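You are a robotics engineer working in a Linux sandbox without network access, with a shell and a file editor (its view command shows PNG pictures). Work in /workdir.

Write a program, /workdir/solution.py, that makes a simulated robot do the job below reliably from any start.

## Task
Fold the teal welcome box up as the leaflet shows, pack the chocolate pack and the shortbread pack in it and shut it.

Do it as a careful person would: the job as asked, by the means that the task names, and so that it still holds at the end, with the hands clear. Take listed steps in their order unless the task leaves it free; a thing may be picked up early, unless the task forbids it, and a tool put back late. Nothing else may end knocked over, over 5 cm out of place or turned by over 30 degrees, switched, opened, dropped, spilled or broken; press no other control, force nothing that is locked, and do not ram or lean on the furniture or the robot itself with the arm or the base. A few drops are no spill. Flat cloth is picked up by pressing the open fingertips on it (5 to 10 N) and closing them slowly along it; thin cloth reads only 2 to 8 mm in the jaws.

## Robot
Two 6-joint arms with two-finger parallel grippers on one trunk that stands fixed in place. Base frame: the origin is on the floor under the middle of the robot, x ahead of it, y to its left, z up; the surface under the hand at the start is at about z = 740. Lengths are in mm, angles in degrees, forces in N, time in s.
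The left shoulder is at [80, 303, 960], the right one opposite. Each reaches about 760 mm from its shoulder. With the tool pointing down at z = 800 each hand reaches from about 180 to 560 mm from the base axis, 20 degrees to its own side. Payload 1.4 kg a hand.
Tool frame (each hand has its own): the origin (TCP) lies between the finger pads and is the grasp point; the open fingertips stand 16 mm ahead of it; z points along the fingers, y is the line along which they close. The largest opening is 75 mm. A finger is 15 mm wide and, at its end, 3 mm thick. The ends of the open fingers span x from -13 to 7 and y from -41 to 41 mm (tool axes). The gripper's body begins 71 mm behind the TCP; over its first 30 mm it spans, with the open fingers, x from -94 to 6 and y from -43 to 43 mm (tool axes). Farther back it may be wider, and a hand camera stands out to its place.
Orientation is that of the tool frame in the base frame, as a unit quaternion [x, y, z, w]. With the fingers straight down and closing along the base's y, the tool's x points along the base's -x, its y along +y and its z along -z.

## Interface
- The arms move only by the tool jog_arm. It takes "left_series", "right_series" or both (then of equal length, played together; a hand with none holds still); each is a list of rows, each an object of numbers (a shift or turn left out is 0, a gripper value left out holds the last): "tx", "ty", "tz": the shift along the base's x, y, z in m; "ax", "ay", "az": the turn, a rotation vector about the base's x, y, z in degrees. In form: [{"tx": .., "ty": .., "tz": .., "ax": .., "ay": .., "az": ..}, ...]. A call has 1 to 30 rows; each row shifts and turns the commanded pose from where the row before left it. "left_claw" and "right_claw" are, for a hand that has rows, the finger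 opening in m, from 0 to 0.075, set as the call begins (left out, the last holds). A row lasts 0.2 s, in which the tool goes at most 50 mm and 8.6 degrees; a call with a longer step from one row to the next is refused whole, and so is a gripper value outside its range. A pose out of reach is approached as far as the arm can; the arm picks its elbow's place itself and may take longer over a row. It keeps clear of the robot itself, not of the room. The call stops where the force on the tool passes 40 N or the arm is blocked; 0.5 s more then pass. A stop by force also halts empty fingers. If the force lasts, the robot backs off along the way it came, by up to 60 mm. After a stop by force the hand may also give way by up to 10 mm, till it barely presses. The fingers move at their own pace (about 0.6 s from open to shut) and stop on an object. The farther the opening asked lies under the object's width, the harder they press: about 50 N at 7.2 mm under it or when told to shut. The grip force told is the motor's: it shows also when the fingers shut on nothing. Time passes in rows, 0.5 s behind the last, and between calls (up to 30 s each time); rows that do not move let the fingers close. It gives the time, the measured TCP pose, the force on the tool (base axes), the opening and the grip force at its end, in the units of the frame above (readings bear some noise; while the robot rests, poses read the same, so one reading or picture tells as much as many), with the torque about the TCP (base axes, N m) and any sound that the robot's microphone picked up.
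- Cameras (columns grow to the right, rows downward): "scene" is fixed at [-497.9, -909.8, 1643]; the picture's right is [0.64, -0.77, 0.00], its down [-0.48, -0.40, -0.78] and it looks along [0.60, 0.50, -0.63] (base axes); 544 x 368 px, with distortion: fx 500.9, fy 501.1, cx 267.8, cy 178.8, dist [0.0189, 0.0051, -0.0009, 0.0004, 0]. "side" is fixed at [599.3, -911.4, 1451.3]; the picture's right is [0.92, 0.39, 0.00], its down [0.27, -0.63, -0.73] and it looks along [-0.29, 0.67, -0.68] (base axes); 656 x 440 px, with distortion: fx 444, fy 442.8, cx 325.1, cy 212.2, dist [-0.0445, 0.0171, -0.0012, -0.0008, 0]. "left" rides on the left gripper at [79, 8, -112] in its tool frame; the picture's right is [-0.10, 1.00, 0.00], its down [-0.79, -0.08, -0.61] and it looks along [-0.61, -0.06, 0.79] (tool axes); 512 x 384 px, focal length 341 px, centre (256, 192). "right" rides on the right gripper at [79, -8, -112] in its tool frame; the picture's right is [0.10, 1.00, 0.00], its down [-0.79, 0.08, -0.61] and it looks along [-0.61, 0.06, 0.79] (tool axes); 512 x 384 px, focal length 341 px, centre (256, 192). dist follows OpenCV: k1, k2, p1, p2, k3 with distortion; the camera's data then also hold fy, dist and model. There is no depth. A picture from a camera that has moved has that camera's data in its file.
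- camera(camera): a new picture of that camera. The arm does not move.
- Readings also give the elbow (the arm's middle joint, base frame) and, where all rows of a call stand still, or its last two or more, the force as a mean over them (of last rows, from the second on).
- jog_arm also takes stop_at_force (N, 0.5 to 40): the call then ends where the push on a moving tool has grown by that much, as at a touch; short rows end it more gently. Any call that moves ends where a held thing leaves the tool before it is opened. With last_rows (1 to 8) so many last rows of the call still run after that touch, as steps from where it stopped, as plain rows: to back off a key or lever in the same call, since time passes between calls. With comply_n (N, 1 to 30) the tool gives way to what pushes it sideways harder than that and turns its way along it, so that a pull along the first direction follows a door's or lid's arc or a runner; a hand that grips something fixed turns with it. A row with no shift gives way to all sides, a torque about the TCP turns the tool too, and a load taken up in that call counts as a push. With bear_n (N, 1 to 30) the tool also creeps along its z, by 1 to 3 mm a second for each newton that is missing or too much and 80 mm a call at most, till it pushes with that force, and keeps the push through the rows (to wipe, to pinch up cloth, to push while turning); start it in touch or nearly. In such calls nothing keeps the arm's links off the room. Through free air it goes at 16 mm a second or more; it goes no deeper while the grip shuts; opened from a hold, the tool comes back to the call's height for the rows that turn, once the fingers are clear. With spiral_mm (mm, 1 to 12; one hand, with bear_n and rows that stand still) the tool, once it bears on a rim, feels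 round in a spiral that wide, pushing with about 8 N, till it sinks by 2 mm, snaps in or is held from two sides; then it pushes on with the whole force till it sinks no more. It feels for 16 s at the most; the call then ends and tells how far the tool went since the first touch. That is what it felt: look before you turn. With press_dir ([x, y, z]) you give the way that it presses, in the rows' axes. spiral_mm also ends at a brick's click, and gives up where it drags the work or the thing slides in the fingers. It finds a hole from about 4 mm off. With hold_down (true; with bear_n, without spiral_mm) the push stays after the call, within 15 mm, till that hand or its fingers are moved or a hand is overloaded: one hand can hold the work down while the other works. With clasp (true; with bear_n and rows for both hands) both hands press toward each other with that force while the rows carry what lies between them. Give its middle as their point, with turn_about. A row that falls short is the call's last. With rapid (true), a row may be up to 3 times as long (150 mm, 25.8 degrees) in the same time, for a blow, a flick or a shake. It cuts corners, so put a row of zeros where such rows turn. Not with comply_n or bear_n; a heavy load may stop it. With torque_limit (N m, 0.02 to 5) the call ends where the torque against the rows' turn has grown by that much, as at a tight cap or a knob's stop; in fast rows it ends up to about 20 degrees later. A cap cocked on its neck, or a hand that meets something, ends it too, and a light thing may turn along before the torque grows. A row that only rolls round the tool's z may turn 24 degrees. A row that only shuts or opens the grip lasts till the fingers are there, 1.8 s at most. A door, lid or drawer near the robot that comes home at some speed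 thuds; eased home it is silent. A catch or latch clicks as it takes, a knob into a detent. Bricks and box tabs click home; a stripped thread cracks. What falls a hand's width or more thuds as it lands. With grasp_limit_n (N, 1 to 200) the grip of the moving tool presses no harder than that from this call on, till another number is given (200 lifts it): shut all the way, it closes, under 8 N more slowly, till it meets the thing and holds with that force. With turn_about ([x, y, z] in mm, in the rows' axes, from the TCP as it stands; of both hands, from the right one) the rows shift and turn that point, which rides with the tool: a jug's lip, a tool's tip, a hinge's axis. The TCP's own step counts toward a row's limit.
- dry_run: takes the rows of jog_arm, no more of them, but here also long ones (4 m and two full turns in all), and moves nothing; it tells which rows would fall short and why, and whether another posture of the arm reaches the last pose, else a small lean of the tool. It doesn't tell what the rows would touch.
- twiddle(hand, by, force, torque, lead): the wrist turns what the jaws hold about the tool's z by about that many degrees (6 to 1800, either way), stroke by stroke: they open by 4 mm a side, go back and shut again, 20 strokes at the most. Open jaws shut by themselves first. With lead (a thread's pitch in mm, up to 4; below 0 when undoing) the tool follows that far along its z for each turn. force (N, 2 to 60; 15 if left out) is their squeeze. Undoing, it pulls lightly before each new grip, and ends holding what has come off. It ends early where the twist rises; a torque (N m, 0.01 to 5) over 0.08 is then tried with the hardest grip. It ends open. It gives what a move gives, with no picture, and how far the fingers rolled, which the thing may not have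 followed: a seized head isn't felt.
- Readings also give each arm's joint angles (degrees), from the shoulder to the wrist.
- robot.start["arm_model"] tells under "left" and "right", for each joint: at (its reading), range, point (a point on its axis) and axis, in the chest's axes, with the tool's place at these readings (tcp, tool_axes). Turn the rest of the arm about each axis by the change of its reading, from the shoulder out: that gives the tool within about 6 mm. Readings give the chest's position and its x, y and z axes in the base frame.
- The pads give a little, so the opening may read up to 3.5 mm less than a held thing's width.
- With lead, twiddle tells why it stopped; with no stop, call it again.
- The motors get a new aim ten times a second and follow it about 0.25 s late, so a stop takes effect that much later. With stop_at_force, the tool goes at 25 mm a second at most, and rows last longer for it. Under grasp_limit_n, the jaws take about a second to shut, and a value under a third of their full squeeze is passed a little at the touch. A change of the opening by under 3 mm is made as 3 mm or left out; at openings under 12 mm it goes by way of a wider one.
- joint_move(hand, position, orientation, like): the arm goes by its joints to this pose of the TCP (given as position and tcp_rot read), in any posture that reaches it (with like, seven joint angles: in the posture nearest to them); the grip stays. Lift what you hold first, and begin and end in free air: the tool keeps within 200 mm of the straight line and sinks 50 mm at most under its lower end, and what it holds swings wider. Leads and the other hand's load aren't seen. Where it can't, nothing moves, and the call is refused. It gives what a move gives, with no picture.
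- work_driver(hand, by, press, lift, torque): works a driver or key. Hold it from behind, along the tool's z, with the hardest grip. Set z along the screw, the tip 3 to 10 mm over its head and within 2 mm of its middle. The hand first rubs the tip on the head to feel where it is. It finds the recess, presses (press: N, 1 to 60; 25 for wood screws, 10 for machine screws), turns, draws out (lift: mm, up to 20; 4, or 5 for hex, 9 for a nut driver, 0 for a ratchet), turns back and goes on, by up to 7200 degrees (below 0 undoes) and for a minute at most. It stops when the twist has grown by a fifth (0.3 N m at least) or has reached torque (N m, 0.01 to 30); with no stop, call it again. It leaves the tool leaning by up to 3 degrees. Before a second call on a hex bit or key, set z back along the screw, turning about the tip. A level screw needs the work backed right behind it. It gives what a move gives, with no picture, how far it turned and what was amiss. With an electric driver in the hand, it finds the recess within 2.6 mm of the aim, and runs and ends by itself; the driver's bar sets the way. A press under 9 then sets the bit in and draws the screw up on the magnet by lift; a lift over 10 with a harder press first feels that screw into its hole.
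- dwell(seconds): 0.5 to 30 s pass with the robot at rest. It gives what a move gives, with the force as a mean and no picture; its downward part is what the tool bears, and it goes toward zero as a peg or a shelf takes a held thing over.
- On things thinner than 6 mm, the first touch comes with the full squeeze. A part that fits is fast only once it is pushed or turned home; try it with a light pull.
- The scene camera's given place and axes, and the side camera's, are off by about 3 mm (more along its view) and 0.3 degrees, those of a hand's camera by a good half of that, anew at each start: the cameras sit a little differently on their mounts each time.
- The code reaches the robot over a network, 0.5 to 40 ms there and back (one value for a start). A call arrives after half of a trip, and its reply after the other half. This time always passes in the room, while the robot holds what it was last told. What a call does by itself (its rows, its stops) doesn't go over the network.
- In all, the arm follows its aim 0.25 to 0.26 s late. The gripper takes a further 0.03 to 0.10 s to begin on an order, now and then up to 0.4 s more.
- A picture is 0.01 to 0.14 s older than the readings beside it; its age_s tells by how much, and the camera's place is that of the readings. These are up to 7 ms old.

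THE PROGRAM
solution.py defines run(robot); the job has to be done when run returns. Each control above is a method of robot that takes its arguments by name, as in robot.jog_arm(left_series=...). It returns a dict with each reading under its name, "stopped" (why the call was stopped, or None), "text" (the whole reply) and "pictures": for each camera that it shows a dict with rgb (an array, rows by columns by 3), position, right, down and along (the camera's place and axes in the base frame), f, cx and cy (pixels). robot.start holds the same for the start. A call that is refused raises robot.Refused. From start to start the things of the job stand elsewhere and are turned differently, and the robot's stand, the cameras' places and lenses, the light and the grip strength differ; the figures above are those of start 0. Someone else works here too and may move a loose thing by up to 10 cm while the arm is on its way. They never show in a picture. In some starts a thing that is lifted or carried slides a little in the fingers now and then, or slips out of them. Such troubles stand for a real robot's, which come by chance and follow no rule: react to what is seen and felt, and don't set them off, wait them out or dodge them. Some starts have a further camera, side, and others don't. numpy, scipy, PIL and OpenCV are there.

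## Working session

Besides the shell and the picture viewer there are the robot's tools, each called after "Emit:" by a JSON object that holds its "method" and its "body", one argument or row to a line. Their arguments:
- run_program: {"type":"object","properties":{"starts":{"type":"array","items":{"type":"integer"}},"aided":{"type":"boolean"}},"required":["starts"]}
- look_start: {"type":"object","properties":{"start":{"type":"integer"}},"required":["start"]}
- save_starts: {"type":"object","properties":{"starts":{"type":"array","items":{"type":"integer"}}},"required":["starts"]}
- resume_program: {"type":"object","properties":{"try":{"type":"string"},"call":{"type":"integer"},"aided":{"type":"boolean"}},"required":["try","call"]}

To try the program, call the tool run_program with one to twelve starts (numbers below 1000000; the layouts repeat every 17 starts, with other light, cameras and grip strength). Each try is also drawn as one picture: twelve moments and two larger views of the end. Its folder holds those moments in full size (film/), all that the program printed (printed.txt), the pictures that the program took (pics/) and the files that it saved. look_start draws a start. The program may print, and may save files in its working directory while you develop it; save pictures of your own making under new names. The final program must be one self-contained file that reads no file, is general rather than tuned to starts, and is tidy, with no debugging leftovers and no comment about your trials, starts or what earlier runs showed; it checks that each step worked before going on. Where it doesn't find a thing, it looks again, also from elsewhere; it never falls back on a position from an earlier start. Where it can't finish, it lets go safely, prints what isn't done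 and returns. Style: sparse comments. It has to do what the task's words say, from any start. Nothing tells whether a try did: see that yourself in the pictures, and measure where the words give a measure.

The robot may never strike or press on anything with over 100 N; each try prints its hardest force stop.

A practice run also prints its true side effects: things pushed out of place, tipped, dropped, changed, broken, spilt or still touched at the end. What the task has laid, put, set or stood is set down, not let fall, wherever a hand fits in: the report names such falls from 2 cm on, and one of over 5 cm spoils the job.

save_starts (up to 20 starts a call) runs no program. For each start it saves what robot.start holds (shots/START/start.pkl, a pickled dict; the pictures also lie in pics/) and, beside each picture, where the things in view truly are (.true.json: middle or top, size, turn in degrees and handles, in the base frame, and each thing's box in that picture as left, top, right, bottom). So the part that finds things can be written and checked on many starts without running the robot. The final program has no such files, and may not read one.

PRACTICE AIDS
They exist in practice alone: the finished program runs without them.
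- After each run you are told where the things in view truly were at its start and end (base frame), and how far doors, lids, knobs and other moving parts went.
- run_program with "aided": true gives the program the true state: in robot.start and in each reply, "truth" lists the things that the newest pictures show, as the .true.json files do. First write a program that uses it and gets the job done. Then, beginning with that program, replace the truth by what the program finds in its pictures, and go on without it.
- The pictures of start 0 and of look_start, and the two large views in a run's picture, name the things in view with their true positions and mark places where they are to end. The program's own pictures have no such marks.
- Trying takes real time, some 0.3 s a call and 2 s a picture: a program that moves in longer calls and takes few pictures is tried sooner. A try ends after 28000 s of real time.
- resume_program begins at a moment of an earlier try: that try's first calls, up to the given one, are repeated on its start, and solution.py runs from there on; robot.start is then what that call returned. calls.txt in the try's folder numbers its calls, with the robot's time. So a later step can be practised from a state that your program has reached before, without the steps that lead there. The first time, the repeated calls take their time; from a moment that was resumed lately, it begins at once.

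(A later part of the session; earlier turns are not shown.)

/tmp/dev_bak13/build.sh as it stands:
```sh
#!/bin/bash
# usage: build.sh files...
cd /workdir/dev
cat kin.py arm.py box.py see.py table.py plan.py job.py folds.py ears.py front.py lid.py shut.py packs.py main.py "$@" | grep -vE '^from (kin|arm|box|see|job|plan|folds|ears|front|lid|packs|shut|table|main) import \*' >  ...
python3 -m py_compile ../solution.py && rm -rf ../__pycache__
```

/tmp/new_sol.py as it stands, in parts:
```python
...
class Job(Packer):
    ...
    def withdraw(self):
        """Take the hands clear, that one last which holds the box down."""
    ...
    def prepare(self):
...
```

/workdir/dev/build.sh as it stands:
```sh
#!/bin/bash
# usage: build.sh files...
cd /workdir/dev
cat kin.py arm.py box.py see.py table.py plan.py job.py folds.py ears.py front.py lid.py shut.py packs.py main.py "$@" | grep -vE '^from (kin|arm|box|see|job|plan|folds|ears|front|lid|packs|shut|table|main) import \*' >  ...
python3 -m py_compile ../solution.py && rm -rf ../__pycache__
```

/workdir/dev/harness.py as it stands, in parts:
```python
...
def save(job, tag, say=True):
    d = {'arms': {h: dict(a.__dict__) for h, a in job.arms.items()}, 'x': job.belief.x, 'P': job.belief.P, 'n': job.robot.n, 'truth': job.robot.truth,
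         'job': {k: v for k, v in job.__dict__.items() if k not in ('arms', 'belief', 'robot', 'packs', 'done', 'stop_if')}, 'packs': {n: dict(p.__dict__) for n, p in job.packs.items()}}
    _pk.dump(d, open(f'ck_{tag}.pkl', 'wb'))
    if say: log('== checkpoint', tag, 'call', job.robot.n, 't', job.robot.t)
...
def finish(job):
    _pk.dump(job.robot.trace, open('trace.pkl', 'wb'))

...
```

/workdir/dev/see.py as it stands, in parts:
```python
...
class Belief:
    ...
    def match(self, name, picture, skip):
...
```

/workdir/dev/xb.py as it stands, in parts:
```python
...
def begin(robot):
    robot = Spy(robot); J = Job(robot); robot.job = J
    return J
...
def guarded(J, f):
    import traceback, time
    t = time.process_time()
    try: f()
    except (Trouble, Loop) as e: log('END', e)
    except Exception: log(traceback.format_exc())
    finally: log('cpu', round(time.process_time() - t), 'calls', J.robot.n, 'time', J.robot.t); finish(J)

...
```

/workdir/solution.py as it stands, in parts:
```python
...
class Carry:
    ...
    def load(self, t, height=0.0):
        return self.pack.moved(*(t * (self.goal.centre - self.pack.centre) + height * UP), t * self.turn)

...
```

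```bash
cd /workdir/dev; cat > x24.py <<'E'
def run(robot):
    J = begin(robot)
    J.stop_if = lambda: {'wing+', 'wing-'} <= J.creased or sum('blocked' in str(t[3].get('stopped')) for t in J.robot.trace) >= 2
    def f():
        J.prepare(); save(J, 'cal'); J.finish(); J.withdraw()
    guarded(J, f)
E
sed -i "s/if k not in ('arms', 'belief', 'robot', 'packs', 'done', 'stop_if')/if k not in ('arms', 'belief', 'robot', 'packs', 'done', 'stop_if')/" harness.py
./build.sh harness.py xb.py x24.py; grep -l "blocked" ../runs/*/log.txt ../runs/*/printed.txt 2>/dev/null | tail -30
```

```text
../runs/012_start10/log.txt
../runs/013_start10/log.txt
../runs/018_start10/log.txt
../runs/069_start7/log.txt
../runs/078_start13/log.txt
../runs/078_start7/log.txt
../runs/086_start1/log.txt
../runs/086_start4/log.txt
../runs/086_start5/log.txt
../runs/091_start1701/log.txt
../runs/091_start1706/log.txt
../runs/091_start1708/log.txt
../runs/091_start1709/log.txt
../runs/091_start1710/log.txt
../runs/091_start1712/log.txt
../runs/091_start1713/log.txt
../runs/091_start1715/log.txt
../runs/091_start1716/log.txt
../runs/092_start1700/log.txt
../runs/092_start1703/log.txt
../runs/092_start1705/log.txt
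../runs/092_start1718/log.txt
../runs/092_start1725/log.txt
../runs/092_start1732/log.txt
../runs/096_start3401/log.txt
../runs/099_start5101/log.txt
../runs/102_start8501/printed.txt
```

Emit:
{"method": "run_program", "body": {
  "starts": [8501],
  "aided": true
}}

```text
start 8501: the program ran to its end; ended at 1619 s after 833 calls; force stops 0; side effects: none; picture: runs/103_start8501/film.png
truly, at the start (base frame, mm): teal welcome box middle [432.0, -22.0, 741.0], turned -169.0 degrees; chocolate pack middle [491.0, 357.0, 749.0], turned 123.0 degrees; teal welcome box inside top [432.0, -24.0, 743.0], turned -169.0 degrees; shortbread pack middle [310.0, 301.0, 750.0], turned -127.0 degrees; teal welcome box right lid wing middle [369.0, -250.0, 741.0], turned to 0.0 degrees (shut 90.0, open 0.0); teal welcome box lid flap middle [492.0, -320.0, 741.0], turned to 0.0 degrees (shut 90.0, open 0.0); teal welcome box lid middle [473.0, -226.0, 741.0], turned to 0.0 degrees (shut 90.0, open 0.0); teal welcome box right back ear middle [339.0, -149.0, 741.0], turned to 0.0 degrees (shut 90.0, open 0.0); teal welcome box inner wall middle [400.0, 136.0, 741.0], turned to 0.0 degrees (shut 90.0, open 0.0); teal welcome box wall top middle [405.0, 109.0, 741.0], turned to -0.0 degrees (shut 90.0, open 0.0); teal welcome box back wall middle [453.0, -127.0, 741.0], turned to -0.0 degrees (shut 90.0, open 0.0); teal welcome box front wall middle [411.0, 82.0, 741.0], turned to -0.0 degrees (shut 90.0, open 0.0); teal welcome box right front ear middle [297.0, 60.0, 741.0], turned to -0.0 degrees (shut 90.0, open 0.0); teal welcome box left lid wing middle [577.0, -208.0, 741.0], turned to 0.0 degrees (shut 90.0, open 0.0); teal welcome box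 right side middle [318.0, -45.0, 741.0], turned to 0.0 degrees (shut 90.0, open 0.0); teal welcome box left front ear middle [524.0, 106.0, 741.0], turned to -0.0 degrees (shut 90.0, open 0.0)
truly, at the end (base frame, mm): teal welcome box middle [402.0, 7.0, 741.0], turned 167.0 degrees; chocolate pack middle [491.0, 357.0, 749.0], turned 123.0 degrees; teal welcome box inside top [401.0, 5.0, 743.0], turned 167.0 degrees; shortbread pack middle [310.0, 301.0, 750.0], turned -127.0 degrees; teal welcome box lid flap middle [335.0, -277.0, 770.0], turned to 61.7 degrees (shut 90.0, open 0.0); teal welcome box wall top middle [420.0, 83.0, 791.0], turned to 78.4 degrees (shut 90.0, open 0.0); teal welcome box right side middle [312.0, 28.0, 766.0], turned to 89.0 degrees (shut 90.0, open 0.0); teal welcome box right front ear middle [358.0, 98.0, 767.0], turned to 89.6 degrees (shut 90.0, open 0.0); teal welcome box inner wall middle [419.0, 80.0, 768.0], turned to 100.6 degrees (shut 90.0, open 0.0); teal welcome box front wall middle [420.0, 87.0, 766.0], turned to 89.5 degrees (shut 90.0, open 0.0); teal welcome box left lid wing middle [443.0, -218.0, 766.0], turned to 74.1 degrees (shut 90.0, open 0.0); teal welcome box right back ear middle [320.0, -57.0, 766.0], turned to 83.7 degrees (shut 90.0, open 0.0); teal welcome box left front ear middle [481.0, 69.0, 767.0], turned to 89.6 degrees (shut 90.0, open 0.0); teal welcome box lid middle [354.0, -195.0, 748.0], turned to -1.2 degrees (shut 90.0, open 0.0); teal welcome box left side middle [491.0, -14.0, 766.0], turned to 88.9 degrees (shut 90.0, open 0.0); teal welcome box left back ear middle [446.0, -87.0, 767.0], turned to 83.8 degrees (shut 90.0, open 0.0)
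truly, parts that move: teal welcome box right lid wing turns from 90 (shut) to 0 (open) degrees: 0 at the start, 0 to 107.8 on the way, 62.7 at the end; teal welcome box lid flap turns from 90 (shut) to 0 (open) degrees: 0 at the start, -0.9 to 106.6 on the way, 61.7 at the end; teal welcome box lid turns from 90 (shut) to 0 (open) degrees: 0 at the start, -8.1 to 5.2 on the way, -1.2 at the end; teal welcome box right back ear turns from 90 (shut) to 0 (open) degrees: 0 at the start, 0 to 141.9 on the way, 83.7 at the end; teal welcome box inner wall turns from 90 (shut) to 0 (open) degrees: 0 at the start, -0.2 to 127.8 on the way, 100.6 at the end; teal welcome box wall top turns from 90 (shut) to 0 (open) degrees: -0 at the start, -0.3 to 88.7 on the way, 78.4 at the end; teal welcome box back wall turns from 90 (shut) to 0 (open) degrees: -0 at the start, -5.3 to 86.2 on the way, 3.8 at the end; teal welcome box front wall turns from 90 (shut) to 0 (open) degrees: -0 at the start, -1.8 to 94.1 on the way, 89.5 at the end
```

```bash
cp /tmp/final_v2.py /workdir/solution.py; cd /workdir/runs/103_start8501; tail -42 log.txt | cut -c1-220; cat > /tmp/blk.py <<'E'
import pickle,sys,numpy as np
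np.set_printoptions(precision=1,suppress=True,linewidth=200)
T=pickle.load(open(sys.argv[1]+'/trace.pkl','rb'))
for i,t in enumerate(T):
    if 'blocked' in str(t[3].get('stopped')):
        h='right' if 'right hand' in t[3]['stopped'] else 'left'
        for n,name,k,r,c in T[max(i-int(sys.argv[2]),0):i+1]:
            if h+'_position' not in r: continue
            d=c[h][0][0]-np.array(r[h+'_position'])
            rows=k.get(h+'_series',[])
            print(n,name,len(rows),'d',d,round(np.linalg.norm(d),1),'F',np.array(r[h+'_wrist_force']),round(np.linalg.norm(r[h+'_wrist_force']),1),'w',r[h+'_width'],r[h+'_grip_force'],'p',np.array(r[h+'_position']),r.get('stopped'))
        print()
E
python3 /tmp/blk.py . 18
```

```text
717 shut tip [  5.3 -75.4  26. ] w 8.8 41.2 T 399,23 y162 back=37
723 shut tip [-97.3 188.8  97.7] w 2.0 60.1 T 397,19 y162 lid=-7 wing-=60
724 stage 1 tip [-72.4 188.6  96.8] w 2.0 T 397,17 y163 lid=-5 wing-=122
726 stage 2 tip [-94.3 186.7 101.6] w 2.0 T 398,16 y163 wing-=79
look 733 right 0.92 [395.7  28.9] 162.6 err top+11 inner-5 back-3 lid+3 | T 398,25 y162 top=82 inner=97 lid=-2 wing-=72
   seen back 34 true 37 in 2
look 735 right 0.86 [396.9  29.1] 162.3 err top+11 inner-4 back-3 lid+3 | T 398,25 y162 
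   seen wing- 71 true 72 in 2
== checkpoint 735 call 735 t 1420.1
735 lay the lid down  (0, 10) (-1, 30, 0) 1 T 398,25 y162 
739 shut tip [ -7.5 -77.   29.9] w 8.8 31.3 T 398,22 y162 
look 749 right 0.98 [395.8  28.7] 161.8 err top+15 inner-8 | T 396,24 y162 top=78 inner=100 back=2
   seen back 3 true 2 in 2
== checkpoint 749 call 749 t 1464.8
749 move the box  ('side+', 'left', 1, 0, 0, 25, 0.0) None 1 T 396,24 y162 
753 shut tip [90.8 -4.8 26.5] w 2.0 60.5 T 397,24 y162 
754 stage 1 tip [80.7 33.3 26.7] w 2.0 T 402,3 y175 
look 758 left 0.97 [402.4   8.3] 175.2 err top+14 inner-9 | T 402,3 y175 
758 bend the wing-  ('wing-', np.float64(71.43), 34, 36, 'right', 1, -12, 222) None 1 T 402,3 y175 
   ! 774 jog_arm stopped in row 1 (right hand): the arm was blocked (hand on something outside); the commanded pose is now the measured one
774 TROUBLE  stopped in row 1 (right hand): the arm was blocked (hand on something outside) T 402,3 y175 z745 t3 lid=-0 wing-=121
781 review  [ 49. 176. 158. 187.  83.  76.  58.] [90.2 84.  96. ] T 405,9 y166 wing-=73
783 review  [166. 368. 353. 381. 171. 170. 123.] [90.1 84.6 96.8] T 405,9 y166 
785 review  [270. 562. 550. 580. 258. 265. 209.] [90.1 85.9 98. ] T 405,9 y166 
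look 787 left 0.91 [406.3  13.4] 166.2 err top+8 flap-3 | T 405,9 y166 
look 789 right 0.98 [403.1  14.7] 166.2 err top+8 | T 405,9 y166 
   seen wing- 72 true 73 in 2
789 move the box  ('side+', 'left', 1, 0, 0, 25, 0.0) None 1 T 405,9 y166 
793 shut tip [92.5 -5.1 26.6] w 2.0 60.2 T 403,10 y166 
794 stage 1 tip [93.3 13.7 26.8] w 2.0 T 402,4 y175 z743 t1 
look 798 left 0.9 [403.6  10.9] 175.0 err top+8 | T 402,5 y175 
798 bend the wing-  ('wing-', np.float64(72.19), 34, 36, 'right', 1, -12, 222) None 1 T 402,5 y175 
   ! 818 jog_arm stopped in row 1 (right hand): the arm was blocked (hand on something outside); the commanded pose is now the measured one
818 TROUBLE  stopped in row 1 (right hand): the arm was blocked (hand on something outside) T 402,5 y174 z747 t4 back=4 wing-=126
825 review  [104. 191. 184. 188.  83.  92.  80.] [90.1 42.5 76.7] T 402,7 y167 wing-=74
827 review  [277. 366. 348. 379. 147. 158.  82.] [89.6 84.  96. ] T 402,7 y167 
829 review  [427. 543. 485. 555. 236. 228. 141.] [96.1 81.4 93.2] T 402,7 y167 
look 831 left 0.96 [400.8  13.1] 167.0 err fear--9 top+3 inner-7 | T 402,7 y167 
look 833 right 0.96 [400.2  13.9] 166.8 err fear--9 top+3 inner-7 wing+-4 | T 402,7 y167 
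   seen wing- 73 true 74 in 2
END 
cpu 133 calls 833 time 1619.0
756 jog_arm 0 d [-1.7 -3.6  7.5] 8.5 F [ 1.1  0.8 -3. ] 3.3 w 75.1 0.1 p [ 294.1 -395.2  984.7] None
757 jog_arm 0 d [-1.9 -3.2  7.2] 8.1 F [ 1.3  0.2 -3.3] 3.6 w 75.1 0.0 p [ 294.3 -395.6  985. ] None
759 jog_arm 0 d [-2.1 -3.   6.7] 7.6 F [ 2.  -0.7 -2.9] 3.6 w 75.1 0.1 p [ 294.5 -395.8  985.5] None
760 jog_arm 23 d [ 6.9  6.  -6.6] 11.3 F [-10.5  -1.8   1. ] 10.7 w 75.1 0.0 p [ 476.2 -224.3  824.6] None
761 jog_arm 5 d [ -3.5  -0.9 -13.4] 13.9 F [ 1.7 -1.   2.1] 2.9 w 75.1 0.0 p [ 473.4 -226.1  774.2] None
762 jog_arm 5 d [ -6.4  -1.4 -15. ] 16.3 F [ 0.8 -0.8  3.1] 3.3 w 75.1 0.0 p [ 475.6 -225.7  760.8] None
763 jog_arm 1 d [-12.5  -2.8 -29.2] 31.9 F [-4.  -2.3  9.7] 10.7 w 74.8 0.1 p [ 475.4 -225.8  758.2] None
764 jog_arm 1 d [-17.5  -4.1 -51.6] 54.7 F [-4.9 -1.5 20.7] 21.3 w 75.1 0.0 p [ 475.2 -225.8  758. ] None
765 jog_arm 1 d [-40.3   1.4 -52.1] 65.9 F [ 7.  -0.5 22.1] 23.2 w 74.8 0.0 p [ 471.1 -225.4  756.8] None
766 jog_arm 1 d [-28.9  -0.3 -52.8] 60.2 F [ 2.1 -1.2 23.2] 23.3 w 43.9 0.5 p [ 459.7 -223.7  757.5] None
767 jog_arm 4 d [-46.7  -6.6 -48.5] 67.7 F [ 2.2 -0.8 23. ] 23.1 w 43.5 0.1 p [ 454.1 -225.1  755.6] None
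768 jog_arm 1 d [-44.2  -6.9 -48. ] 65.7 F [ 2.3 -0.8 22.9] 23.0 w 37.7 0.1 p [ 451.6 -224.8  755.1] None
769 jog_arm 4 d [-72.6 -11.1 -49.4] 88.5 F [-0.4  0.  23.3] 23.3 w 37.4 0.0 p [ 446.6 -225.7  752.9] None
770 jog_arm 1 d [-71.8 -11.6 -49. ] 87.7 F [-0.1 -1.2 22.4] 22.4 w 34.0 0.0 p [ 445.8 -225.2  752.5] None
771 jog_arm 4 d [-88.6 -16.2 -53.4] 104.7 F [ 2.2 -1.5 16.4] 16.6 w 34.0 0.0 p [ 441.5 -225.9  749.2] None
772 jog_arm 1 d [-87.8 -16.1 -52.5] 103.6 F [ 1.2 -0.8 16.5] 16.6 w 30.3 0.1 p [ 440.7 -226.   748.3] None
773 jog_arm 2 d [-85.5 -16.3 -51.8] 101.3 F [ 2.8 -1.9 14.6] 15.0 w 30.3 0.0 p [ 440.2 -225.8  747.2] None
774 jog_arm 1 d [-91.2 -17.7 -53.1] 107.0 F [0.2 0.8 1.1] 1.4 w 26.2 0.6 p [ 445.9 -224.4  748.5] stopped in row 1 (right hand): the arm was blocked (hand on something outside); the commanded pose is now the measured one

800 jog_arm 23 d [ 7.6  6.4 -6.3] 11.8 F [-10.3  -2.9   0.8] 10.7 w 75.1 0.1 p [ 476.5 -222.4  825.6] None
801 jog_arm 5 d [ -3.6  -1.  -12.3] 12.9 F [ 0.4 -0.4  3.4] 3.4 w 75.1 0.1 p [ 474.  -224.   773.7] None
802 jog_arm 5 d [ -5.6  -1.7 -13. ] 14.3 F [ 0.2 -0.9  3.5] 3.6 w 75.1 0.1 p [ 475.3 -223.4  759.4] None
803 jog_arm 1 d [-11.9  -3.1 -28.6] 31.2 F [-2.3 -1.5 10.4] 10.8 w 75.1 0.0 p [ 475.5 -223.6  758.3] None
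804 jog_arm 1 d [-17.   -4.6 -51.2] 54.1 F [-6.6 -1.7 21.9] 22.9 w 75.1 0.1 p [ 475.3 -223.4  758.1] None
805 jog_arm 1 d [-40.5   1.  -51.9] 65.9 F [ 7.3 -1.1 21.9] 23.1 w 74.8 0.1 p [ 471.1 -223.1  757. ] None
806 jog_arm 1 d [-28.7  -0.5 -52.4] 59.8 F [ 2.3 -1.1 24.2] 24.3 w 43.9 1.0 p [ 459.3 -221.6  757.5] None
807 jog_arm 4 d [-45.5  -7.  -48.5] 66.9 F [ 1.4 -0.8 23.8] 23.9 w 43.9 0.0 p [ 453.4 -222.9  755.8] None
808 jog_arm 1 d [-43.2  -7.3 -47.9] 64.9 F [ 1.8  0.9 24.3] 24.4 w 37.7 0.1 p [ 451.1 -222.6  755.2] None
809 jog_arm 4 d [-71.3 -11.7 -49.3] 87.4 F [ 0.  -0.5 23.9] 23.9 w 37.4 0.1 p [ 446.  -223.3  752.9] None
810 jog_arm 1 d [-70.7 -11.4 -48.9] 86.7 F [-0.8 -0.5 23.8] 23.8 w 34.0 0.0 p [ 445.4 -223.6  752.5] None
811 jog_arm 4 d [-87.4 -16.7 -53.5] 103.8 F [ 0.3 -0.3 21.5] 21.5 w 33.7 0.2 p [ 441.1 -223.7  749.4] None
812 jog_arm 1 d [-86.6 -16.2 -52.5] 102.5 F [-1.4  0.3 18.1] 18.2 w 30.3 0.1 p [ 440.3 -224.2  748.4] None
813 jog_arm 2 d [-83.9 -16.6 -51.8] 100.0 F [ 2.  -0.8 17.2] 17.3 w 30.3 0.1 p [ 439.4 -223.7  747.2] None
814 jog_arm 1 d [-83.1 -16.4 -50.4] 98.6 F [ 2.4 -2.1 14.6] 14.9 w 25.5 0.1 p [ 438.6 -223.9  745.8] None
815 jog_arm 1 d [-85.3 -16.4 -51.2] 100.8 F [ 2.1 -1.1 15.3] 15.5 w 25.5 0.1 p [ 438.4 -223.9  745.8] None
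816 jog_arm 1 d [-84.9 -16.5 -49.9] 99.8 F [ 2.3 -1.4 13.6] 13.9 w 21.1 0.1 p [ 438.  -223.8  744.5] None
817 jog_arm 1 d [-87.  -16.5 -50.7] 102.0 F [ 4.  -1.4 15.2] 15.8 w 21.1 0.1 p [ 437.9 -223.8  744.5] None
818 jog_arm 1 d [-93.4 -18.2 -52.2] 108.5 F [2.9 0.9 0. ] 3.0 w 17.7 1.0 p [ 444.3 -222.1  746. ] stopped in row 1 (right hand): the arm was blocked (hand on something outside); the commanded pose is now the measured one
```

```bash
cd /workdir/runs; for d in 086_start1 091_start1701 092_start1718 096_start3401 099_start5101 092_start1700 092_start1703 092_start1705 092_start1725 092_start1732; do echo "== $d"; grep -B3 "! .*blocked" $d/log.txt | grep -v "^look" | cut -c1-170 | head -8; done; for d in 096_start3401 099_start5101; do python3 /tmp/blk.py $d 6 | cut -c1-170; done; for d in 096_start* 099_start*; do echo $d $(grep -A16 "bend the wing-" $d/log.txt | grep -E "bend the wing-|over 1[45]" | cut -c1-110 | head -3); done
```

```text
== 086_start1
198  roll 44 in -13.6 -6.8 out 20.9 24.2 w 43.4 g 8.0 F 13 T 355,-13 y-179 side-=56
199  roll 48 in -13.8 -7.5 out 18.5 25.8 w 43.4 g 7.7 F 13 T 355,-13 y-179 side-=60
200  held in -13.9 -7.4 out 18.2 26.1 w 43.4 g 7.4 F 12 T 355,-13 y-179 
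   ! 201 jog_arm stopped in row 1 (left hand): the arm was blocked (hand on something outside); the commanded pose is now the measured one
== 091_start1701
1110 bend the wing-  ('right', 1, -12, 222, 36, 34) None 1 T 401,8 y174 
1130  over 147 in -36.1 -6.8 out -20.8 4.2 w 15.8 g 0.0 F 16 T 401,8 y174 z746 t3 wing-=142
   ! 1132 jog_arm stopped in row 1 (right hand): the arm was blocked (hand on something outside); the commanded pose is now the measured one
== 092_start1718
215  roll 44 in -9.8 -5.0 out 25.2 27.1 w 44.5 g 8.7 F 12 T 362,-30 y-178 side-=52
216  roll 48 in -10.5 -6.2 out 22.2 28.3 w 44.5 g 8.2 F 13 T 362,-30 y-178 side-=57
217  held in -10.2 -5.4 out 22.2 29.3 w 44.5 g 7.9 F 13 T 362,-30 y-178 
   ! 218 jog_arm stopped in row 1 (left hand): the arm was blocked (hand on something outside); the commanded pose is now the measured one
--
759 stage 1 tip [81.  32.2 25.5] w 1.9 T 394,7 y174 
763 bend the wing-  ('right', 1, -12, 222, 36, 34) None 1 T 394,8 y175 
   ! 782 jog_arm stopped in row 1 (right hand): the arm was blocked (hand on something outside); the commanded pose is now the measured one
== 096_start3401
832 bend the wing-  ('wing-', np.float64(71.7), 34, 36, 'right', 1, -12, 222) None 1 T 400,6 y175 
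852  over 147 in -33.9 -3.7 out -17.8 8.2 w 17.0 g 0.0 F 14 T 401,5 y175 z745 t2 lid=0 wing-=133
   ! 853 jog_arm stopped in row 1 (right hand): the arm was blocked (hand on something outside); the commanded pose is now the measured one
--
873 stage 1 tip [92.5  8.2 27.3] w 1.9 T 399,8 y175 
877 bend the wing-  ('wing-', np.float64(74.73), 34, 36, 'right', 1, -12, 222) None 1 T 399,8 y175 
   ! 897 jog_arm stopped in row 1 (right hand): the arm was blocked (hand on something outside); the commanded pose is now the measured one
--
== 099_start5101
1297 stage 1 tip [75.7 25.8 28.2] w 2.0 T 402,14 y175 z743 t1 
1301 bend the wing-  ('wing-', np.float64(71.63), 34, 36, 'right', 1, -12, 222) None 1 T 402,15 y175 
   ! 1321 jog_arm stopped in row 1 (right hand): the arm was blocked (hand on something outside); the commanded pose is now the measured one
--
1341 stage 1 tip [94.4  9.2 27. ] w 2.0 T 398,14 y174 
1345 bend the wing-  ('wing-', np.float64(73.48), 34, 36, 'right', 1, -12, 222) None 1 T 398,15 y175 
   ! 1365 jog_arm stopped in row 1 (right hand): the arm was blocked (hand on something outside); the commanded pose is now the measured one
--
== 092_start1700
932 stage 1 tip [-87.1 -15.5  31.6] w 2.2 T 398,-1 y-171 
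936 shut the lid  (1, -15, -12) (20, 15, 60, 90) 0.21 T 398,-2 y-171 
   ! 942 jog_arm stopped in row 6 (left hand): the arm was blocked (hand on something outside); the commanded pose is now the measured one
== 092_start1703
287 bend the side-  ('left', -1, 35, -35, 36, 32) None 1 T 371,-34 y178 
308  over 138 in -30.1 -3.7 out -14.1 8.0 w 16.8 g 1.2 F 12 T 368,-33 y178 side-=127
   ! 310 jog_arm stopped in row 1 (left hand): the arm was blocked; the commanded pose is now the measured one
--
322 stage 1 tip [-131.3  -15.    29.1] w 2.0 T 374,-42 y180 
326 bend the side-  ('left', -1, 35, -35, 36, 32) None 1 T 373,-41 y180 
   ! 343 jog_arm stopped in row 1 (left hand): the arm was blocked (hand on something outside); the commanded pose is now the measured one
--
== 092_start1705
236  roll 28 in -10.4 -2.4 out 31.4 20.1 w 44.5 g 9.1 F 14 T 359,-35 y-179 side-=44
237  roll 32 in -10.5 -2.7 out 29.6 22.9 w 44.5 g 9.9 F 14 T 359,-35 y-179 side-=48
238  roll 36 in -10.2 -2.5 out 27.4 25.5 w 43.9 g 14.8 F 13 T 359,-35 y-179 side-=52
   ! 239 jog_arm stopped in row 2 (right hand): the arm was blocked (hand on something outside); the commanded pose is now the measured one
== 092_start1725
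185  roll 24 in -11.8 -2.8 out 37.5 18.8 w 50.8 g 6.4 F 17 T 367,-39 y-179 side-=35
186  closed in -9.0 -1.6 out 36.9 18.8 w 47.2 g 2.3 F 15 T 364,-39 y-179 side-=32
187  roll 28 in -10.1 -3.0 out 34.1 20.8 w 47.2 g 1.1 F 16 T 364,-39 y-179 side-=36
   ! 188 jog_arm stopped in row 1 (right hand): the arm was blocked (hand on something outside); the commanded pose is now the measured one
--
276  roll 28 in -8.3 -1.6 out 31.5 20.2 w 42.4 g 9.2 F 18 T 351,-40 y-178 side-=52
277  roll 32 in -8.6 -1.6 out 29.5 23.2 w 42.4 g 9.1 F 17 T 351,-40 y-178 side-=56
278  roll 36 in -8.5 -1.7 out 27.8 25.6 w 42.4 g 9.2 F 14 T 351,-40 y-178 side-=60
== 092_start1732
264  roll 28 in -7.8 -1.6 out 34.3 20.7 w 44.7 g 9.9 F 17 T 355,-34 y-179 side-=46
265  roll 32 in -7.4 -1.6 out 33.1 23.6 w 44.7 g 9.5 F 17 T 355,-34 y-179 side-=50
266  roll 36 in -6.9 -0.8 out 31.6 27.1 w 44.5 g 8.9 F 15 T 355,-34 y-179 side-=54
   ! 267 jog_arm stopped in row 2 (right hand): the arm was blocked (hand on something outside); the commanded pose is now the measured one
847 jog_arm 2 d [-81.8 -16.4 -53. ] 98.9 F [-1.1 -1.1 19.8] 19.9 w 30.3 0.0 p [ 437.6 -222.7  747.2] None
848 jog_arm 1 d [-81.8 -16.3 -51.6] 98.1 F [-0.5 -0.6 17.1] 17.1 w 25.2 0.1 p [ 437.6 -222.8  745.8] None
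849 jog_arm 1 d [-83.9 -16.1 -52.3] 100.2 F [ 0.3 -0.8 16.6] 16.6 w 25.5 0.0 p [ 437.4 -222.9  745.7] None
850 jog_arm 1 d [-85.  -16.7 -51.8] 100.9 F [-0.5 -0.9 14.9] 14.9 w 21.1 0.0 p [ 438.5 -222.3  745.2] None
851 jog_arm 1 d [-85.6 -16.2 -51.8] 101.4 F [ 1.8 -2.  16.7] 16.9 w 21.1 0.1 p [ 437.  -222.7  744.4] None
852 jog_arm 1 d [-86.  -16.  -50.6] 101.1 F [ 1.8 -0.6 14.4] 14.5 w 17.0 0.0 p [ 437.4 -222.9  743.2] None
853 jog_arm 1 d [-95.3 -18.1 -54.3] 111.2 F [ 2.3  0.2 -1.1] 2.6 w 17.4 1.4 p [ 444.9 -220.8  746.1] stopped in row 1 (right hand): the arm was blocked (hand on something

891 jog_arm 1 d [-84.3 -16.6 -53.7] 101.3 F [-2.9 -1.4 22.6] 22.8 w 30.3 0.1 p [ 437.2 -219.7  748.6] None
892 jog_arm 2 d [-81.2 -16.3 -53. ] 98.4 F [-1.1 -1.4 19.9] 20.0 w 30.3 0.1 p [ 436.5 -219.7  747.6] None
893 jog_arm 1 d [-82.9 -16.7 -52.4] 99.5 F [-1.  -0.6 17.1] 17.1 w 25.5 0.1 p [ 438.2 -219.3  747. ] None
894 jog_arm 1 d [-83.7 -15.9 -52.2] 99.9 F [-1.6 -0.6 17.3] 17.4 w 25.5 0.1 p [ 436.6 -220.   746. ] None
895 jog_arm 1 d [-83.3 -16.2 -51.1] 99.0 F [ 1.6 -0.5 15.5] 15.6 w 21.5 0.0 p [ 436.2 -219.7  744.9] None
896 jog_arm 1 d [-84.9 -15.9 -51.7] 100.7 F [ 2.1 -1.7 17.5] 17.7 w 21.5 0.0 p [ 435.8 -219.9  744.6] None
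897 jog_arm 1 d [-92.3 -17.7 -53.4] 108.1 F [ 2.5  0.7 -0.8] 2.7 w 17.4 1.1 p [ 443.2 -218.1  746.3] stopped in row 1 (right hand): the arm was blocked (hand on something

941 jog_arm 1 d [-81.1 -15.  -51.6] 97.3 F [-1.2  0.  16.8] 16.8 w 25.9 0.0 p [ 438.3 -223.5  746.4] None
942 jog_arm 1 d [-83.7 -15.1 -52.4] 99.9 F [-0.3 -1.4 18.9] 19.0 w 25.9 0.1 p [ 438.5 -223.3  746.4] None
943 jog_arm 1 d [-83.4 -14.9 -50.8] 98.8 F [ 0.9 -1.3 16.2] 16.3 w 21.5 0.0 p [ 438.2 -223.5  744.8] None
944 jog_arm 1 d [-85.1 -14.7 -51.5] 100.6 F [ 1.3 -1.  16.1] 16.2 w 21.5 0.1 p [ 437.8 -223.6  744.7] None
945 jog_arm 1 d [-86.  -14.7 -50.4] 100.8 F [ 3.  -1.2 14.3] 14.7 w 17.4 0.0 p [ 438.7 -223.6  743.6] None
946 jog_arm 1 d [-87.7 -14.7 -51.2] 102.6 F [ 3.5 -1.7 14. ] 14.5 w 17.4 0.0 p [ 438.6 -223.6  743.5] None
947 jog_arm 1 d [-97.2 -16.5 -54.3] 112.6 F [ 2.2  1.3 -1.2] 2.8 w 11.8 1.6 p [ 448.1 -221.8  746.6] stopped in row 1 (right hand): the arm was blocked (hand on something

1315 jog_arm 1 d [-83.6 -16.5 -51.8] 99.7 F [ 0.1 -0.4 18.9] 18.9 w 30.0 0.1 p [ 440.8 -215.2  748.6] None
1316 jog_arm 2 d [-80.6 -16.3 -51.3] 96.9 F [ 1.7 -1.6 16.6] 16.8 w 30.0 0.1 p [ 440.2 -215.   747.8] None
1317 jog_arm 1 d [-79.8 -16.6 -50. ] 95.6 F [ 1.7 -0.4 15. ] 15.1 w 25.8 0.1 p [ 439.4 -214.7  746.5] None
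1318 jog_arm 1 d [-81.7 -16.4 -50.7] 97.6 F [ 2.9 -0.9 14.4] 14.7 w 25.8 0.1 p [ 439.1 -214.8  746.4] None
1319 jog_arm 1 d [-81.4 -16.2 -49.4] 96.6 F [ 4.1 -1.9 11.9] 12.7 w 21.5 0.2 p [ 438.8 -215.   745.1] None
1320 jog_arm 1 d [-83.2 -16.  -50.2] 98.5 F [ 3.3 -2.  13.2] 13.8 w 21.5 0.0 p [ 438.6 -215.1  745.1] None
1321 jog_arm 1 d [-89.2 -17.8 -51.4] 104.5 F [1.8 0.2 0. ] 1.8 w 17.2 0.3 p [ 444.6 -213.3  746.3] stopped in row 1 (right hand): the arm was blocked (hand on something o

1359 jog_arm 1 d [-86.1 -17.6 -50.8] 101.5 F [ 0.2 -0.8 18.6] 18.6 w 30.2 0.0 p [ 435.2 -215.7  749.2] None
1360 jog_arm 2 d [-82.  -16.6 -49.9] 97.4 F [ 2.9  0.6 16.1] 16.4 w 30.2 0.0 p [ 433.8 -216.3  747.9] None
1361 jog_arm 1 d [-81.3 -16.8 -48.7] 96.2 F [ 2.1 -1.3 13.7] 13.9 w 26.0 0.0 p [ 433.1 -216.1  746.7] None
1362 jog_arm 1 d [-83.5 -16.8 -49.4] 98.4 F [ 0.3 -1.6 16.3] 16.4 w 26.0 0.1 p [ 433.  -216.   746.6] None
1363 jog_arm 1 d [-82.7 -17.  -48.1] 97.2 F [ 2.6 -0.7 14.4] 14.6 w 21.8 0.0 p [ 432.2 -215.8  745.3] None
1364 jog_arm 1 d [-84.6 -16.8 -48.8] 99.0 F [ 4.3 -1.1 13.9] 14.6 w 21.8 0.1 p [ 432.1 -215.9  745.2] None
1365 jog_arm 1 d [-92.3 -19.2 -51.1] 107.2 F [ 1.5  0.6 -2.2] 2.7 w 17.5 0.1 p [ 439.8 -213.5  747.5] stopped in row 1 (right hand): the arm was blocked (hand on somethin

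1408 jog_arm 2 d [-79.1 -15.2 -50. ] 94.8 F [ 2.6 -0.6 15.3] 15.5 w 30.2 0.0 p [ 439.2 -215.6  747.9] None
1409 jog_arm 1 d [-79.  -15.3 -49.1] 94.2 F [ 2.1 -1.3 14.8] 15.0 w 25.8 0.0 p [ 439.1 -215.5  747. ] None
1410 jog_arm 1 d [-80.8 -15.1 -49.6] 96.0 F [ 2.6 -1.9 14.1] 14.5 w 25.8 0.0 p [ 438.6 -215.6  746.7] None
1411 jog_arm 1 d [-79.7 -15.1 -48.4] 94.5 F [ 4.1  0.7 12.5] 13.2 w 21.5 0.0 p [ 437.5 -215.6  745.5] None
1412 jog_arm 1 d [-81.7 -15.  -49.1] 96.5 F [ 3.8 -0.1 12.3] 12.9 w 21.5 0.1 p [ 437.4 -215.7  745.4] None
1413 jog_arm 1 d [-81.1 -15.3 -48.2] 95.6 F [ 4.7 -1.9 10.8] 11.9 w 17.8 0.8 p [ 436.8 -215.4  744.5] None
1414 jog_arm 1 d [-90.4 -16.9 -51.8] 105.5 F [ 1.2 -0.1 -0.9] 1.5 w 17.0 1.3 p [ 444.3 -213.7  747.3] stopped in row 1 (right hand): the arm was blocked; the commanded po

096_start3401 832 bend the wing- ('wing-', np.float64(71.7), 34, 36, 'right', 1, -12, 222) None 1 T 400,6 y175 852 over 147 in -33.9 -3.7 out -17.8 8.2 w 17.0 g 0.0 F 14 T 401,5 y175 z745 t2 lid=0 wing-=133 877 bend the wing- ('wing-', np.float64(74.73), 34, 36, 'right', 1, -12, 222) None 1 T 399,8 y175
096_start3402 756 bend the wing- ('wing-', np.float64(63.25), 34, 36, 'right', 1, 12, 222) None 1 T 405,12 y175 776 over 147 in -36.2 -6.4 out -20.3 5.0 w 16.6 g 0.1 F 20 T 405,12 y175 z746 t3 lid=0 wing-=144 778 over 158 in -34.7 -6.5 out -23.1 1.9 w 11.3 g 0.0 F 19 T 405,12 y175 z746 t3 wing-=154
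096_start3405 1126 bend the wing- ('wing-', np.float64(63.57), 34, 36, 'right', 1, 12, 222) None 1 T 400,6 y175 1146 over 147 in -32.9 -6.7 out -16.5 5.2 w 17.2 g 0.1 F 18 T 401,6 y175 z746 t3 lid=0 wing-=133 1148 over 158 in -31.1 -6.8 out -18.9 2.1 w 12.1 g 0.1 F 16 T 401,6 y174 z746 t3 wing-=145
096_start3407 1035 bend the wing- ('wing-', np.float64(63.3), 34, 36, 'right', 1, 12, 222) None 1 T 404,9 y175 1055 over 147 in -32.7 -3.9 out -16.6 8.1 w 17.1 g 0.1 F 19 T 405,9 y175 z744 t2 wing-=138 1057 over 158 in -30.8 -4.3 out -18.7 4.9 w 12.2 g 0.1 F 18 T 405,10 y175 z744 t2 wing-=147
096_start3408 828 bend the wing- ('wing-', np.float64(64.41), 34, 36, 'right', 1, 12, 240) None 1 T 389,12 y176 848 over 147 in -30.1 -7.0 out -14.0 5.6 w 17.4 g 0.0 F 16 T 390,11 y176 z745 t3 wing-=129 850 over 158 in -28.8 -6.8 out -17.3 2.1 w 11.5 g 0.0 F 17 T 390,12 y176 z745 t3 wing-=143
096_start3410 715 bend the wing- ('wing-', np.float64(62.33), 34, 36, 'right', 1, 12, 222) None 1 T 407,9 y175 735 over 147 in -33.8 -7.8 out -17.0 4.1 w 17.6 g 0.7 F 15 T 408,9 y175 z745 t3 lid=0 wing-=137 737 over 158 in -32.1 -7.9 out -20.0 0.8 w 11.9 g 0.0 F 16 T 408,10 y174 z745 t3 wing-=143
096_start3411 759 bend the wing- ('wing-', np.float64(63.28), 34, 36, 'right', 1, 12, 222) None 1 T 402,10 y175 779 over 147 in -36.3 -8.5 out -19.8 3.1 w 17.2 g 0.0 F 18 T 403,10 y175 z745 t3 wing-=140 781 over 158 in -34.7 -8.6 out -22.7 -0.1 w 11.7 g 0.0 F 19 T 403,10 y175 z745 t3 wing-=152
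096_start3412 727 bend the wing- ('wing-', np.float64(62.76), 34, 36, 'right', 1, 12, 222) None 1 T 398,6 y175 747 over 147 in -33.8 -5.6 out -17.5 6.6 w 17.3 g 0.1 F 18 T 399,6 y175 z744 t2 lid=0 wing-=141 749 over 158 in -32.0 -5.6 out -20.9 2.7 w 10.9 g 5.0 F 17 T 399,6 y175 z744 t2 wing-=154
096_start3413 709 bend the wing- ('wing-', np.float64(61.64), 34, 36, 'right', 1, 12, 222) None 1 T 399,12 y175 729 over 147 in -34.0 -7.5 out -17.8 4.1 w 16.9 g 0.0 F 17 T 400,12 y175 z745 t2 wing-=141 731 over 158 in -32.7 -7.0 out -21.3 1.2 w 11.0 g 5.1 F 15 T 400,13 y175 z745 t2 wing-=153
096_start3414 783 bend the wing- ('wing-', np.float64(62.19), 34, 36, 'right', 1, 12, 222) None 1 T 403,10 y175 803 over 147 in -36.1 -7.5 out -19.8 4.0 w 16.9 g 0.0 F 20 T 404,10 y175 z745 t2 lid=0 wing-=140 805 over 158 in -34.3 -7.6 out -22.8 0.6 w 11.1 g 5.0 F 18 T 404,10 y175 z745 t2 wing-=152
096_start3415 1155 bend the wing- ('wing-', np.float64(63.79), 34, 36, 'right', 1, 12, 240) None 1 T 395,10 y175 1177 over 147 in -34.4 -10.7 out -18.6 1.2 w 16.8 g 0.0 F 16 T 395,10 y175 z747 t4 wing-=138 1179 over 158 in -33.0 -10.7 out -21.8 -2.3 w 11.0 g 0.5 F 14 T 395,10 y175 z747 t4 wing-=152
096_start3416 703 bend the wing- ('wing-', np.float64(62.39), 34, 36, 'right', 1, 12, 222) None 1 T 404,3 y175 723 over 147 in -37.1 -6.6 out -20.8 4.9 w 16.9 g 0.0 F 18 T 404,3 y175 z745 t2 wing-=142 725 over 158 in -36.1 -6.7 out -24.0 1.8 w 11.8 g 0.1 F 16 T 404,3 y175 z745 t2 wing-=154
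099_start5100 912 bend the wing- ('wing-', np.float64(63.01), 34, 36, 'right', 1, 12, 222) None 1 T 405,15 y175 932 over 147 in -36.5 -6.6 out -20.3 4.8 w 16.8 g 0.2 F 20 T 405,15 y175 z745 t3 lid=0 wing-=144 934 over 158 in -35.3 -6.6 out -23.4 1.9 w 11.6 g 0.1 F 19 T 405,15 y175 z745 t3 wing-=155
099_start5101 1301 bend the wing- ('wing-', np.float64(71.63), 34, 36, 'right', 1, -12, 222) None 1 T 402,15 y175 1345 bend the wing- ('wing-', np.float64(73.48), 34, 36, 'right', 1, -12, 222) None 1 T 398,15 y175 1389 bend the wing- ('wing-', np.float64(76.49), 34, 36, 'right', 1, -12, 222) None 1 T 401,15 y175
099_start5102 771 bend the wing- ('wing-', np.float64(62.76), 34, 36, 'right', 1, 12, 222) None 1 T 400,14 y175 793 over 147 in -35.2 -5.8 out -19.1 5.8 w 16.9 g 0.0 F 19 T 401,14 y176 z745 t2 lid=0 wing-=142 795 over 158 in -33.0 -5.5 out -22.0 2.4 w 10.5 g 14.5 F 17 T 401,14 y175 z745 t3 wing-=152
099_start5103 915 bend the wing- ('wing-', np.float64(63.24), 34, 36, 'right', -1, 12, 240) None 0.16 T 404,9 y175 938 over 147 in -42.9 -7.2 out -26.3 4.1 w 17.1 g 0.3 F 10 T 402,10 y173 z745 t2 lid=-0 wing-=124 940 over 158 in -42.0 -7.4 out -29.4 1.2 w 12.2 g 1.2 F 12 T 402,11 y172 z745 t2 wing-=126
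099_start5104 932 bend the wing- ('wing-', np.float64(62.25), 34, 36, 'right', 1, 12, 222) None 1 T 405,13 y175 952 over 147 in -33.0 -7.9 out -16.9 3.7 w 16.8 g 0.1 F 14 T 405,13 y175 z744 t2 lid=0 wing-=143 954 over 158 in -31.8 -7.9 out -20.3 0.4 w 11.2 g 5.6 F 16 T 405,14 y175 z744 t2 wing-=154
099_start5105 822 bend the wing- ('wing-', np.float64(62.92), 34, 36, 'right', 1, 12, 222) None 1 T 403,22 y175 842 over 147 in -35.7 -5.8 out -19.7 5.6 w 16.7 g 0.1 F 19 T 403,22 y175 z746 t3 lid=0 wing-=144 844 over 158 in -34.5 -5.5 out -23.1 2.8 w 11.1 g 8.0 F 17 T 404,23 y175 z746 t3 wing-=154
099_start5106 838 bend the wing- ('wing-', np.float64(63.88), 34, 36, 'right', 1, 12, 222) None 1 T 399,5 y175 858 over 147 in -35.5 -7.2 out -19.3 4.3 w 16.8 g 0.1 F 17 T 400,5 y175 z745 t2 lid=0 wing-=142 860 over 158 in -34.1 -7.1 out -22.3 1.4 w 11.5 g 0.1 F 17 T 400,5 y175 z745 t2 wing-=154
099_start5107 819 bend the wing- ('wing-', np.float64(63.22), 34, 36, 'right', 1, 12, 222) None 1 T 400,9 y175 839 over 147 in -31.9 -6.2 out -16.8 4.8 w 15.6 g 0.1 F 17 T 401,9 y175 z746 t3 lid=0 wing-=136 841 over 158 in -30.6 -6.1 out -19.7 1.9 w 10.6 g 0.0 F 16 T 401,9 y175 z746 t3 wing-=150
099_start5108 1145 bend the wing- ('wing-', np.float64(63.59), 34, 36, 'right', 1, 12, 240) None 1 T 396,16 y175 1165 over 147 in -32.4 -2.3 out -16.5 10.9 w 17.6 g 0.0 F 18 T 396,16 y175 z745 t2 wing-=133 1167 over 158 in -30.5 -2.4 out -20.7 5.7 w 9.7 g 0.7 F 17 T 396,16 y175 z745 t2 wing-=151
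099_start5109 848 bend the wing- ('wing-', np.float64(62.43), 34, 36, 'right', 1, 12, 222) None 1 T 398,5 y175 868 over 147 in -34.9 -5.8 out -18.9 5.6 w 16.7 g 0.1 F 19 T 398,5 y175 z745 t2 lid=0 wing-=142 870 over 158 in -33.0 -5.8 out -21.7 2.4 w 11.0 g 6.6 F 18 T 398,6 y175 z745 t2 wing-=153
099_start5113 753 bend the wing- ('wing-', np.float64(62.66), 34, 36, 'right', 1, 12, 222) None 1 T 401,17 y175 773 over 147 in -35.8 -6.5 out -19.6 5.0 w 16.9 g 0.1 F 19 T 401,17 y175 z745 t2 wing-=141 775 over 158 in -34.5 -6.7 out -22.5 1.9 w 11.7 g 0.1 F 18 T 401,17 y175 z745 t2 wing-=153
099_start5116 747 bend the wing- ('wing-', np.float64(62.4), 34, 36, 'right', 1, 12, 222) None 1 T 406,6 y175 767 over 147 in -35.6 -6.5 out -19.5 5.0 w 16.8 g 0.0 F 16 T 407,6 y175 z745 t3 lid=0 wing-=144 769 over 158 in -34.4 -6.5 out -22.9 1.8 w 11.2 g 6.9 F 16 T 407,7 y175 z745 t3 wing-=155
```

```bash
cd /workdir/runs; cat > /tmp/blk2.py <<'E'
import pickle,sys,glob,re,numpy as np
np.set_printoptions(precision=1,suppress=True,linewidth=200)
allv=[]
for d in sorted(glob.glob('096_*')+glob.glob('099_*')+glob.glob('103_*')):
    try: T=pickle.load(open(d+'/trace.pkl','rb'))
    except Exception: continue
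    steps=[(int(m[1]),m[2]) for m in (re.match(r'(\d+) ((?:bend|turn|take|move|raise|roll|press|lay|carry|shut the) [a-z +-]*)',l) for l in open(d+'/log.txt')) if m]
    best={}
    for n,name,k,r,c in T:
        if not c or r.get('stopped'): continue
        for h in ('left','right'):
            if h+'_position' not in r or not c[h][2]: continue
            e=np.linalg.norm(c[h][0][0]-np.array(r[h+'_position'])); F=np.linalg.norm(r[h+'_wrist_force'])
            st=[s for s in steps if s[0]<n]
            st=st[-1][1].strip() if st else '-'
            if e>60: allv.append((e,F)); best[st]=max(best.get(st,(0,)),(round(e-3*F),round(e),round(F)))
    print(d,{k:v for k,v in best.items() if v[0]>42})
A=np.array(allv)
for lo in range(4,28,2):
    s=A[(A[:,1]>=lo)&(A[:,1]<lo+2)]
    if len(s): print(lo,len(s),np.percentile(s[:,0],[50,90,100]))
E
python3 /tmp/blk2.py
```

```text
096_start3401 {'-': (45, 89, 15), 'bend the side-': (66, 100, 12), 'roll the tray over': (76, 106, 10), 'bend the wing-': (59, 103, 15), 'shut the lid': (99, 127, 9)}
096_start3402 {'carry  chocolate': (57, 96, 13), 'bend the side-': (51, 88, 12), 'turn the back ear+': (47, 71, 8), 'roll the tray over': (62, 93, 10), 'shut the lid': (114, 139, 8)}
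096_start3405 {'bend the side-': (56, 91, 12), 'turn the back ear-': (50, 74, 8), 'roll the tray over': (70, 95, 8), 'shut the lid': (90, 118, 9)}
096_start3407 {'-': (86, 111, 8), 'bend the side-': (49, 99, 17), 'roll the tray over': (67, 92, 9), 'bend the wing-': (46, 99, 18), 'shut the lid': (89, 117, 9)}
096_start3408 {'carry  chocolate': (57, 95, 13), 'bend the side-': (55, 89, 11), 'roll the tray over': (78, 110, 11), 'bend the wing-': (55, 89, 11), 'shut the lid': (142, 155, 5), 'move the box': (78, 92, 5)}
096_start3410 {'-': (102, 130, 9), 'bend the side-': (56, 91, 12), 'roll the tray over': (69, 96, 9), 'bend the wing-': (43, 90, 16), 'shut the lid': (89, 116, 9)}
096_start3411 {'carry  chocolate': (56, 96, 14), 'bend the side-': (49, 95, 15), 'turn the back ear-': (53, 85, 11), 'raise the front': (63, 106, 14), 'roll the tray over': (70, 94, 8), 'shut the lid': (89, 117, 9)}
096_start3412 {'carry  chocolate': (47, 100, 18), 'bend the side-': (48, 91, 14), 'roll the tray over': (64, 92, 9), 'shut the lid': (90, 116, 9)}
096_start3413 {'carry  chocolate': (62, 98, 12), 'bend the side-': (52, 89, 12), 'turn the back ear+': (43, 68, 8), 'raise the front': (58, 109, 17), 'roll the tray over': (59, 93, 11), 'bend the wing-': (44, 92, 16), 'shut the lid': (111, 138, 9)}
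096_start3414 {'-': (74, 107, 11), 'carry  chocolate': (69, 100, 10), 'bend the side-': (48, 95, 16), 'turn the back ear-': (45, 81, 12), 'roll the tray over': (69, 92, 8), 'shut the lid': (92, 121, 10)}
096_start3415 {'bend the side-': (54, 83, 10), 'roll the tray over': (85, 111, 9), 'bend the wing-': (47, 94, 15), 'shut the lid': (82, 113, 10)}
096_start3416 {'bend the side-': (50, 104, 18), 'turn the back ear-': (44, 71, 9), 'roll the tray over': (67, 94, 9), 'bend the wing-': (46, 97, 17), 'shut the lid': (91, 117, 9)}
099_start5100 {'carry  chocolate': (64, 103, 13), 'bend the side-': (54, 91, 12), 'roll': (50, 106, 19), 'roll the inner wall in': (50, 107, 19), 'roll the tray over': (66, 91, 8), 'shut the lid': (129, 161, 11)}
099_start5101 {'bend the side-': (58, 91, 11), 'roll the tray over': (84, 107, 8), 'bend the wing-': (60, 96, 12), 'shut the lid': (84, 112, 9)}
099_start5102 {'-': (51, 64, 5), 'carry  chocolate': (56, 98, 14), 'bend the side-': (51, 92, 14), 'roll the tray over': (60, 91, 10), 'shut the lid': (94, 119, 8)}
099_start5103 {'bend the side-': (56, 99, 15), 'roll the tray over': (75, 98, 8), 'bend the wing-': (55, 83, 9), 'shut the lid': (98, 127, 10)}
099_start5104 {'carry  chocolate': (76, 115, 13), 'bend the side-': (50, 97, 16), 'roll the tray over': (68, 93, 8), 'bend the wing-': (47, 93, 15), 'shut the lid': (90, 119, 10)}
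099_start5105 {'bend the side-': (51, 87, 12), 'roll the tray over': (64, 94, 10), 'shut the lid': (91, 121, 10)}
099_start5106 {'carry  chocolate': (64, 102, 13), 'bend the side-': (52, 87, 12), 'roll the tray over': (67, 93, 9), 'shut the lid': (96, 118, 8)}
099_start5107 {'-': (108, 132, 8), 'bend the side-': (51, 94, 14), 'roll the tray over': (67, 93, 9), 'bend the wing-': (43, 94, 17), 'shut the lid': (82, 111, 10)}
099_start5108 {'carry  chocolate': (55, 97, 14), 'bend the side-': (48, 93, 15), 'roll the tray over': (86, 111, 8), 'bend the wing-': (43, 93, 17), 'shut the lid': (89, 116, 9)}
099_start5109 {'bend the side-': (52, 86, 11), 'roll the tray over': (67, 90, 8), 'shut the lid': (90, 114, 8)}
099_start5113 {'carry  chocolate': (59, 103, 14), 'bend the side-': (54, 91, 12), 'roll the tray over': (66, 94, 9), 'shut the lid': (113, 142, 10)}
099_start5116 {'-': (84, 116, 11), 'bend the side-': (50, 87, 13), 'bend the side+': (43, 98, 18), 'roll the tray over': (65, 94, 9), 'bend the wing-': (45, 95, 17), 'shut the lid': (89, 119, 10)}
103_start8501 {'bend the side-': (50, 86, 12), 'roll': (59, 62, 1), 'roll the tray over': (82, 109, 9), 'bend the wing-': (58, 100, 14)}
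4 7 [101.1 154.1 155.4]
6 13 [ 92.3 119.8 137.7]
8 94 [ 90.5 121.4 142.5]
10 163 [ 81.   91.3 161.4]
12 397 [ 83.5  93.6 115. ]
14 1125 [ 81.2  91.8 106.4]
16 1351 [ 89.3  96.1 108.6]
18 1048 [ 92.7  99.2 109.6]
20 910 [ 92.6 101.9 111.3]
22 1057 [ 74.1 102.8 111.2]
24 1159 [ 72.6  94.3 117.5]
26 638 [ 72.8  94.1 115.7]
```

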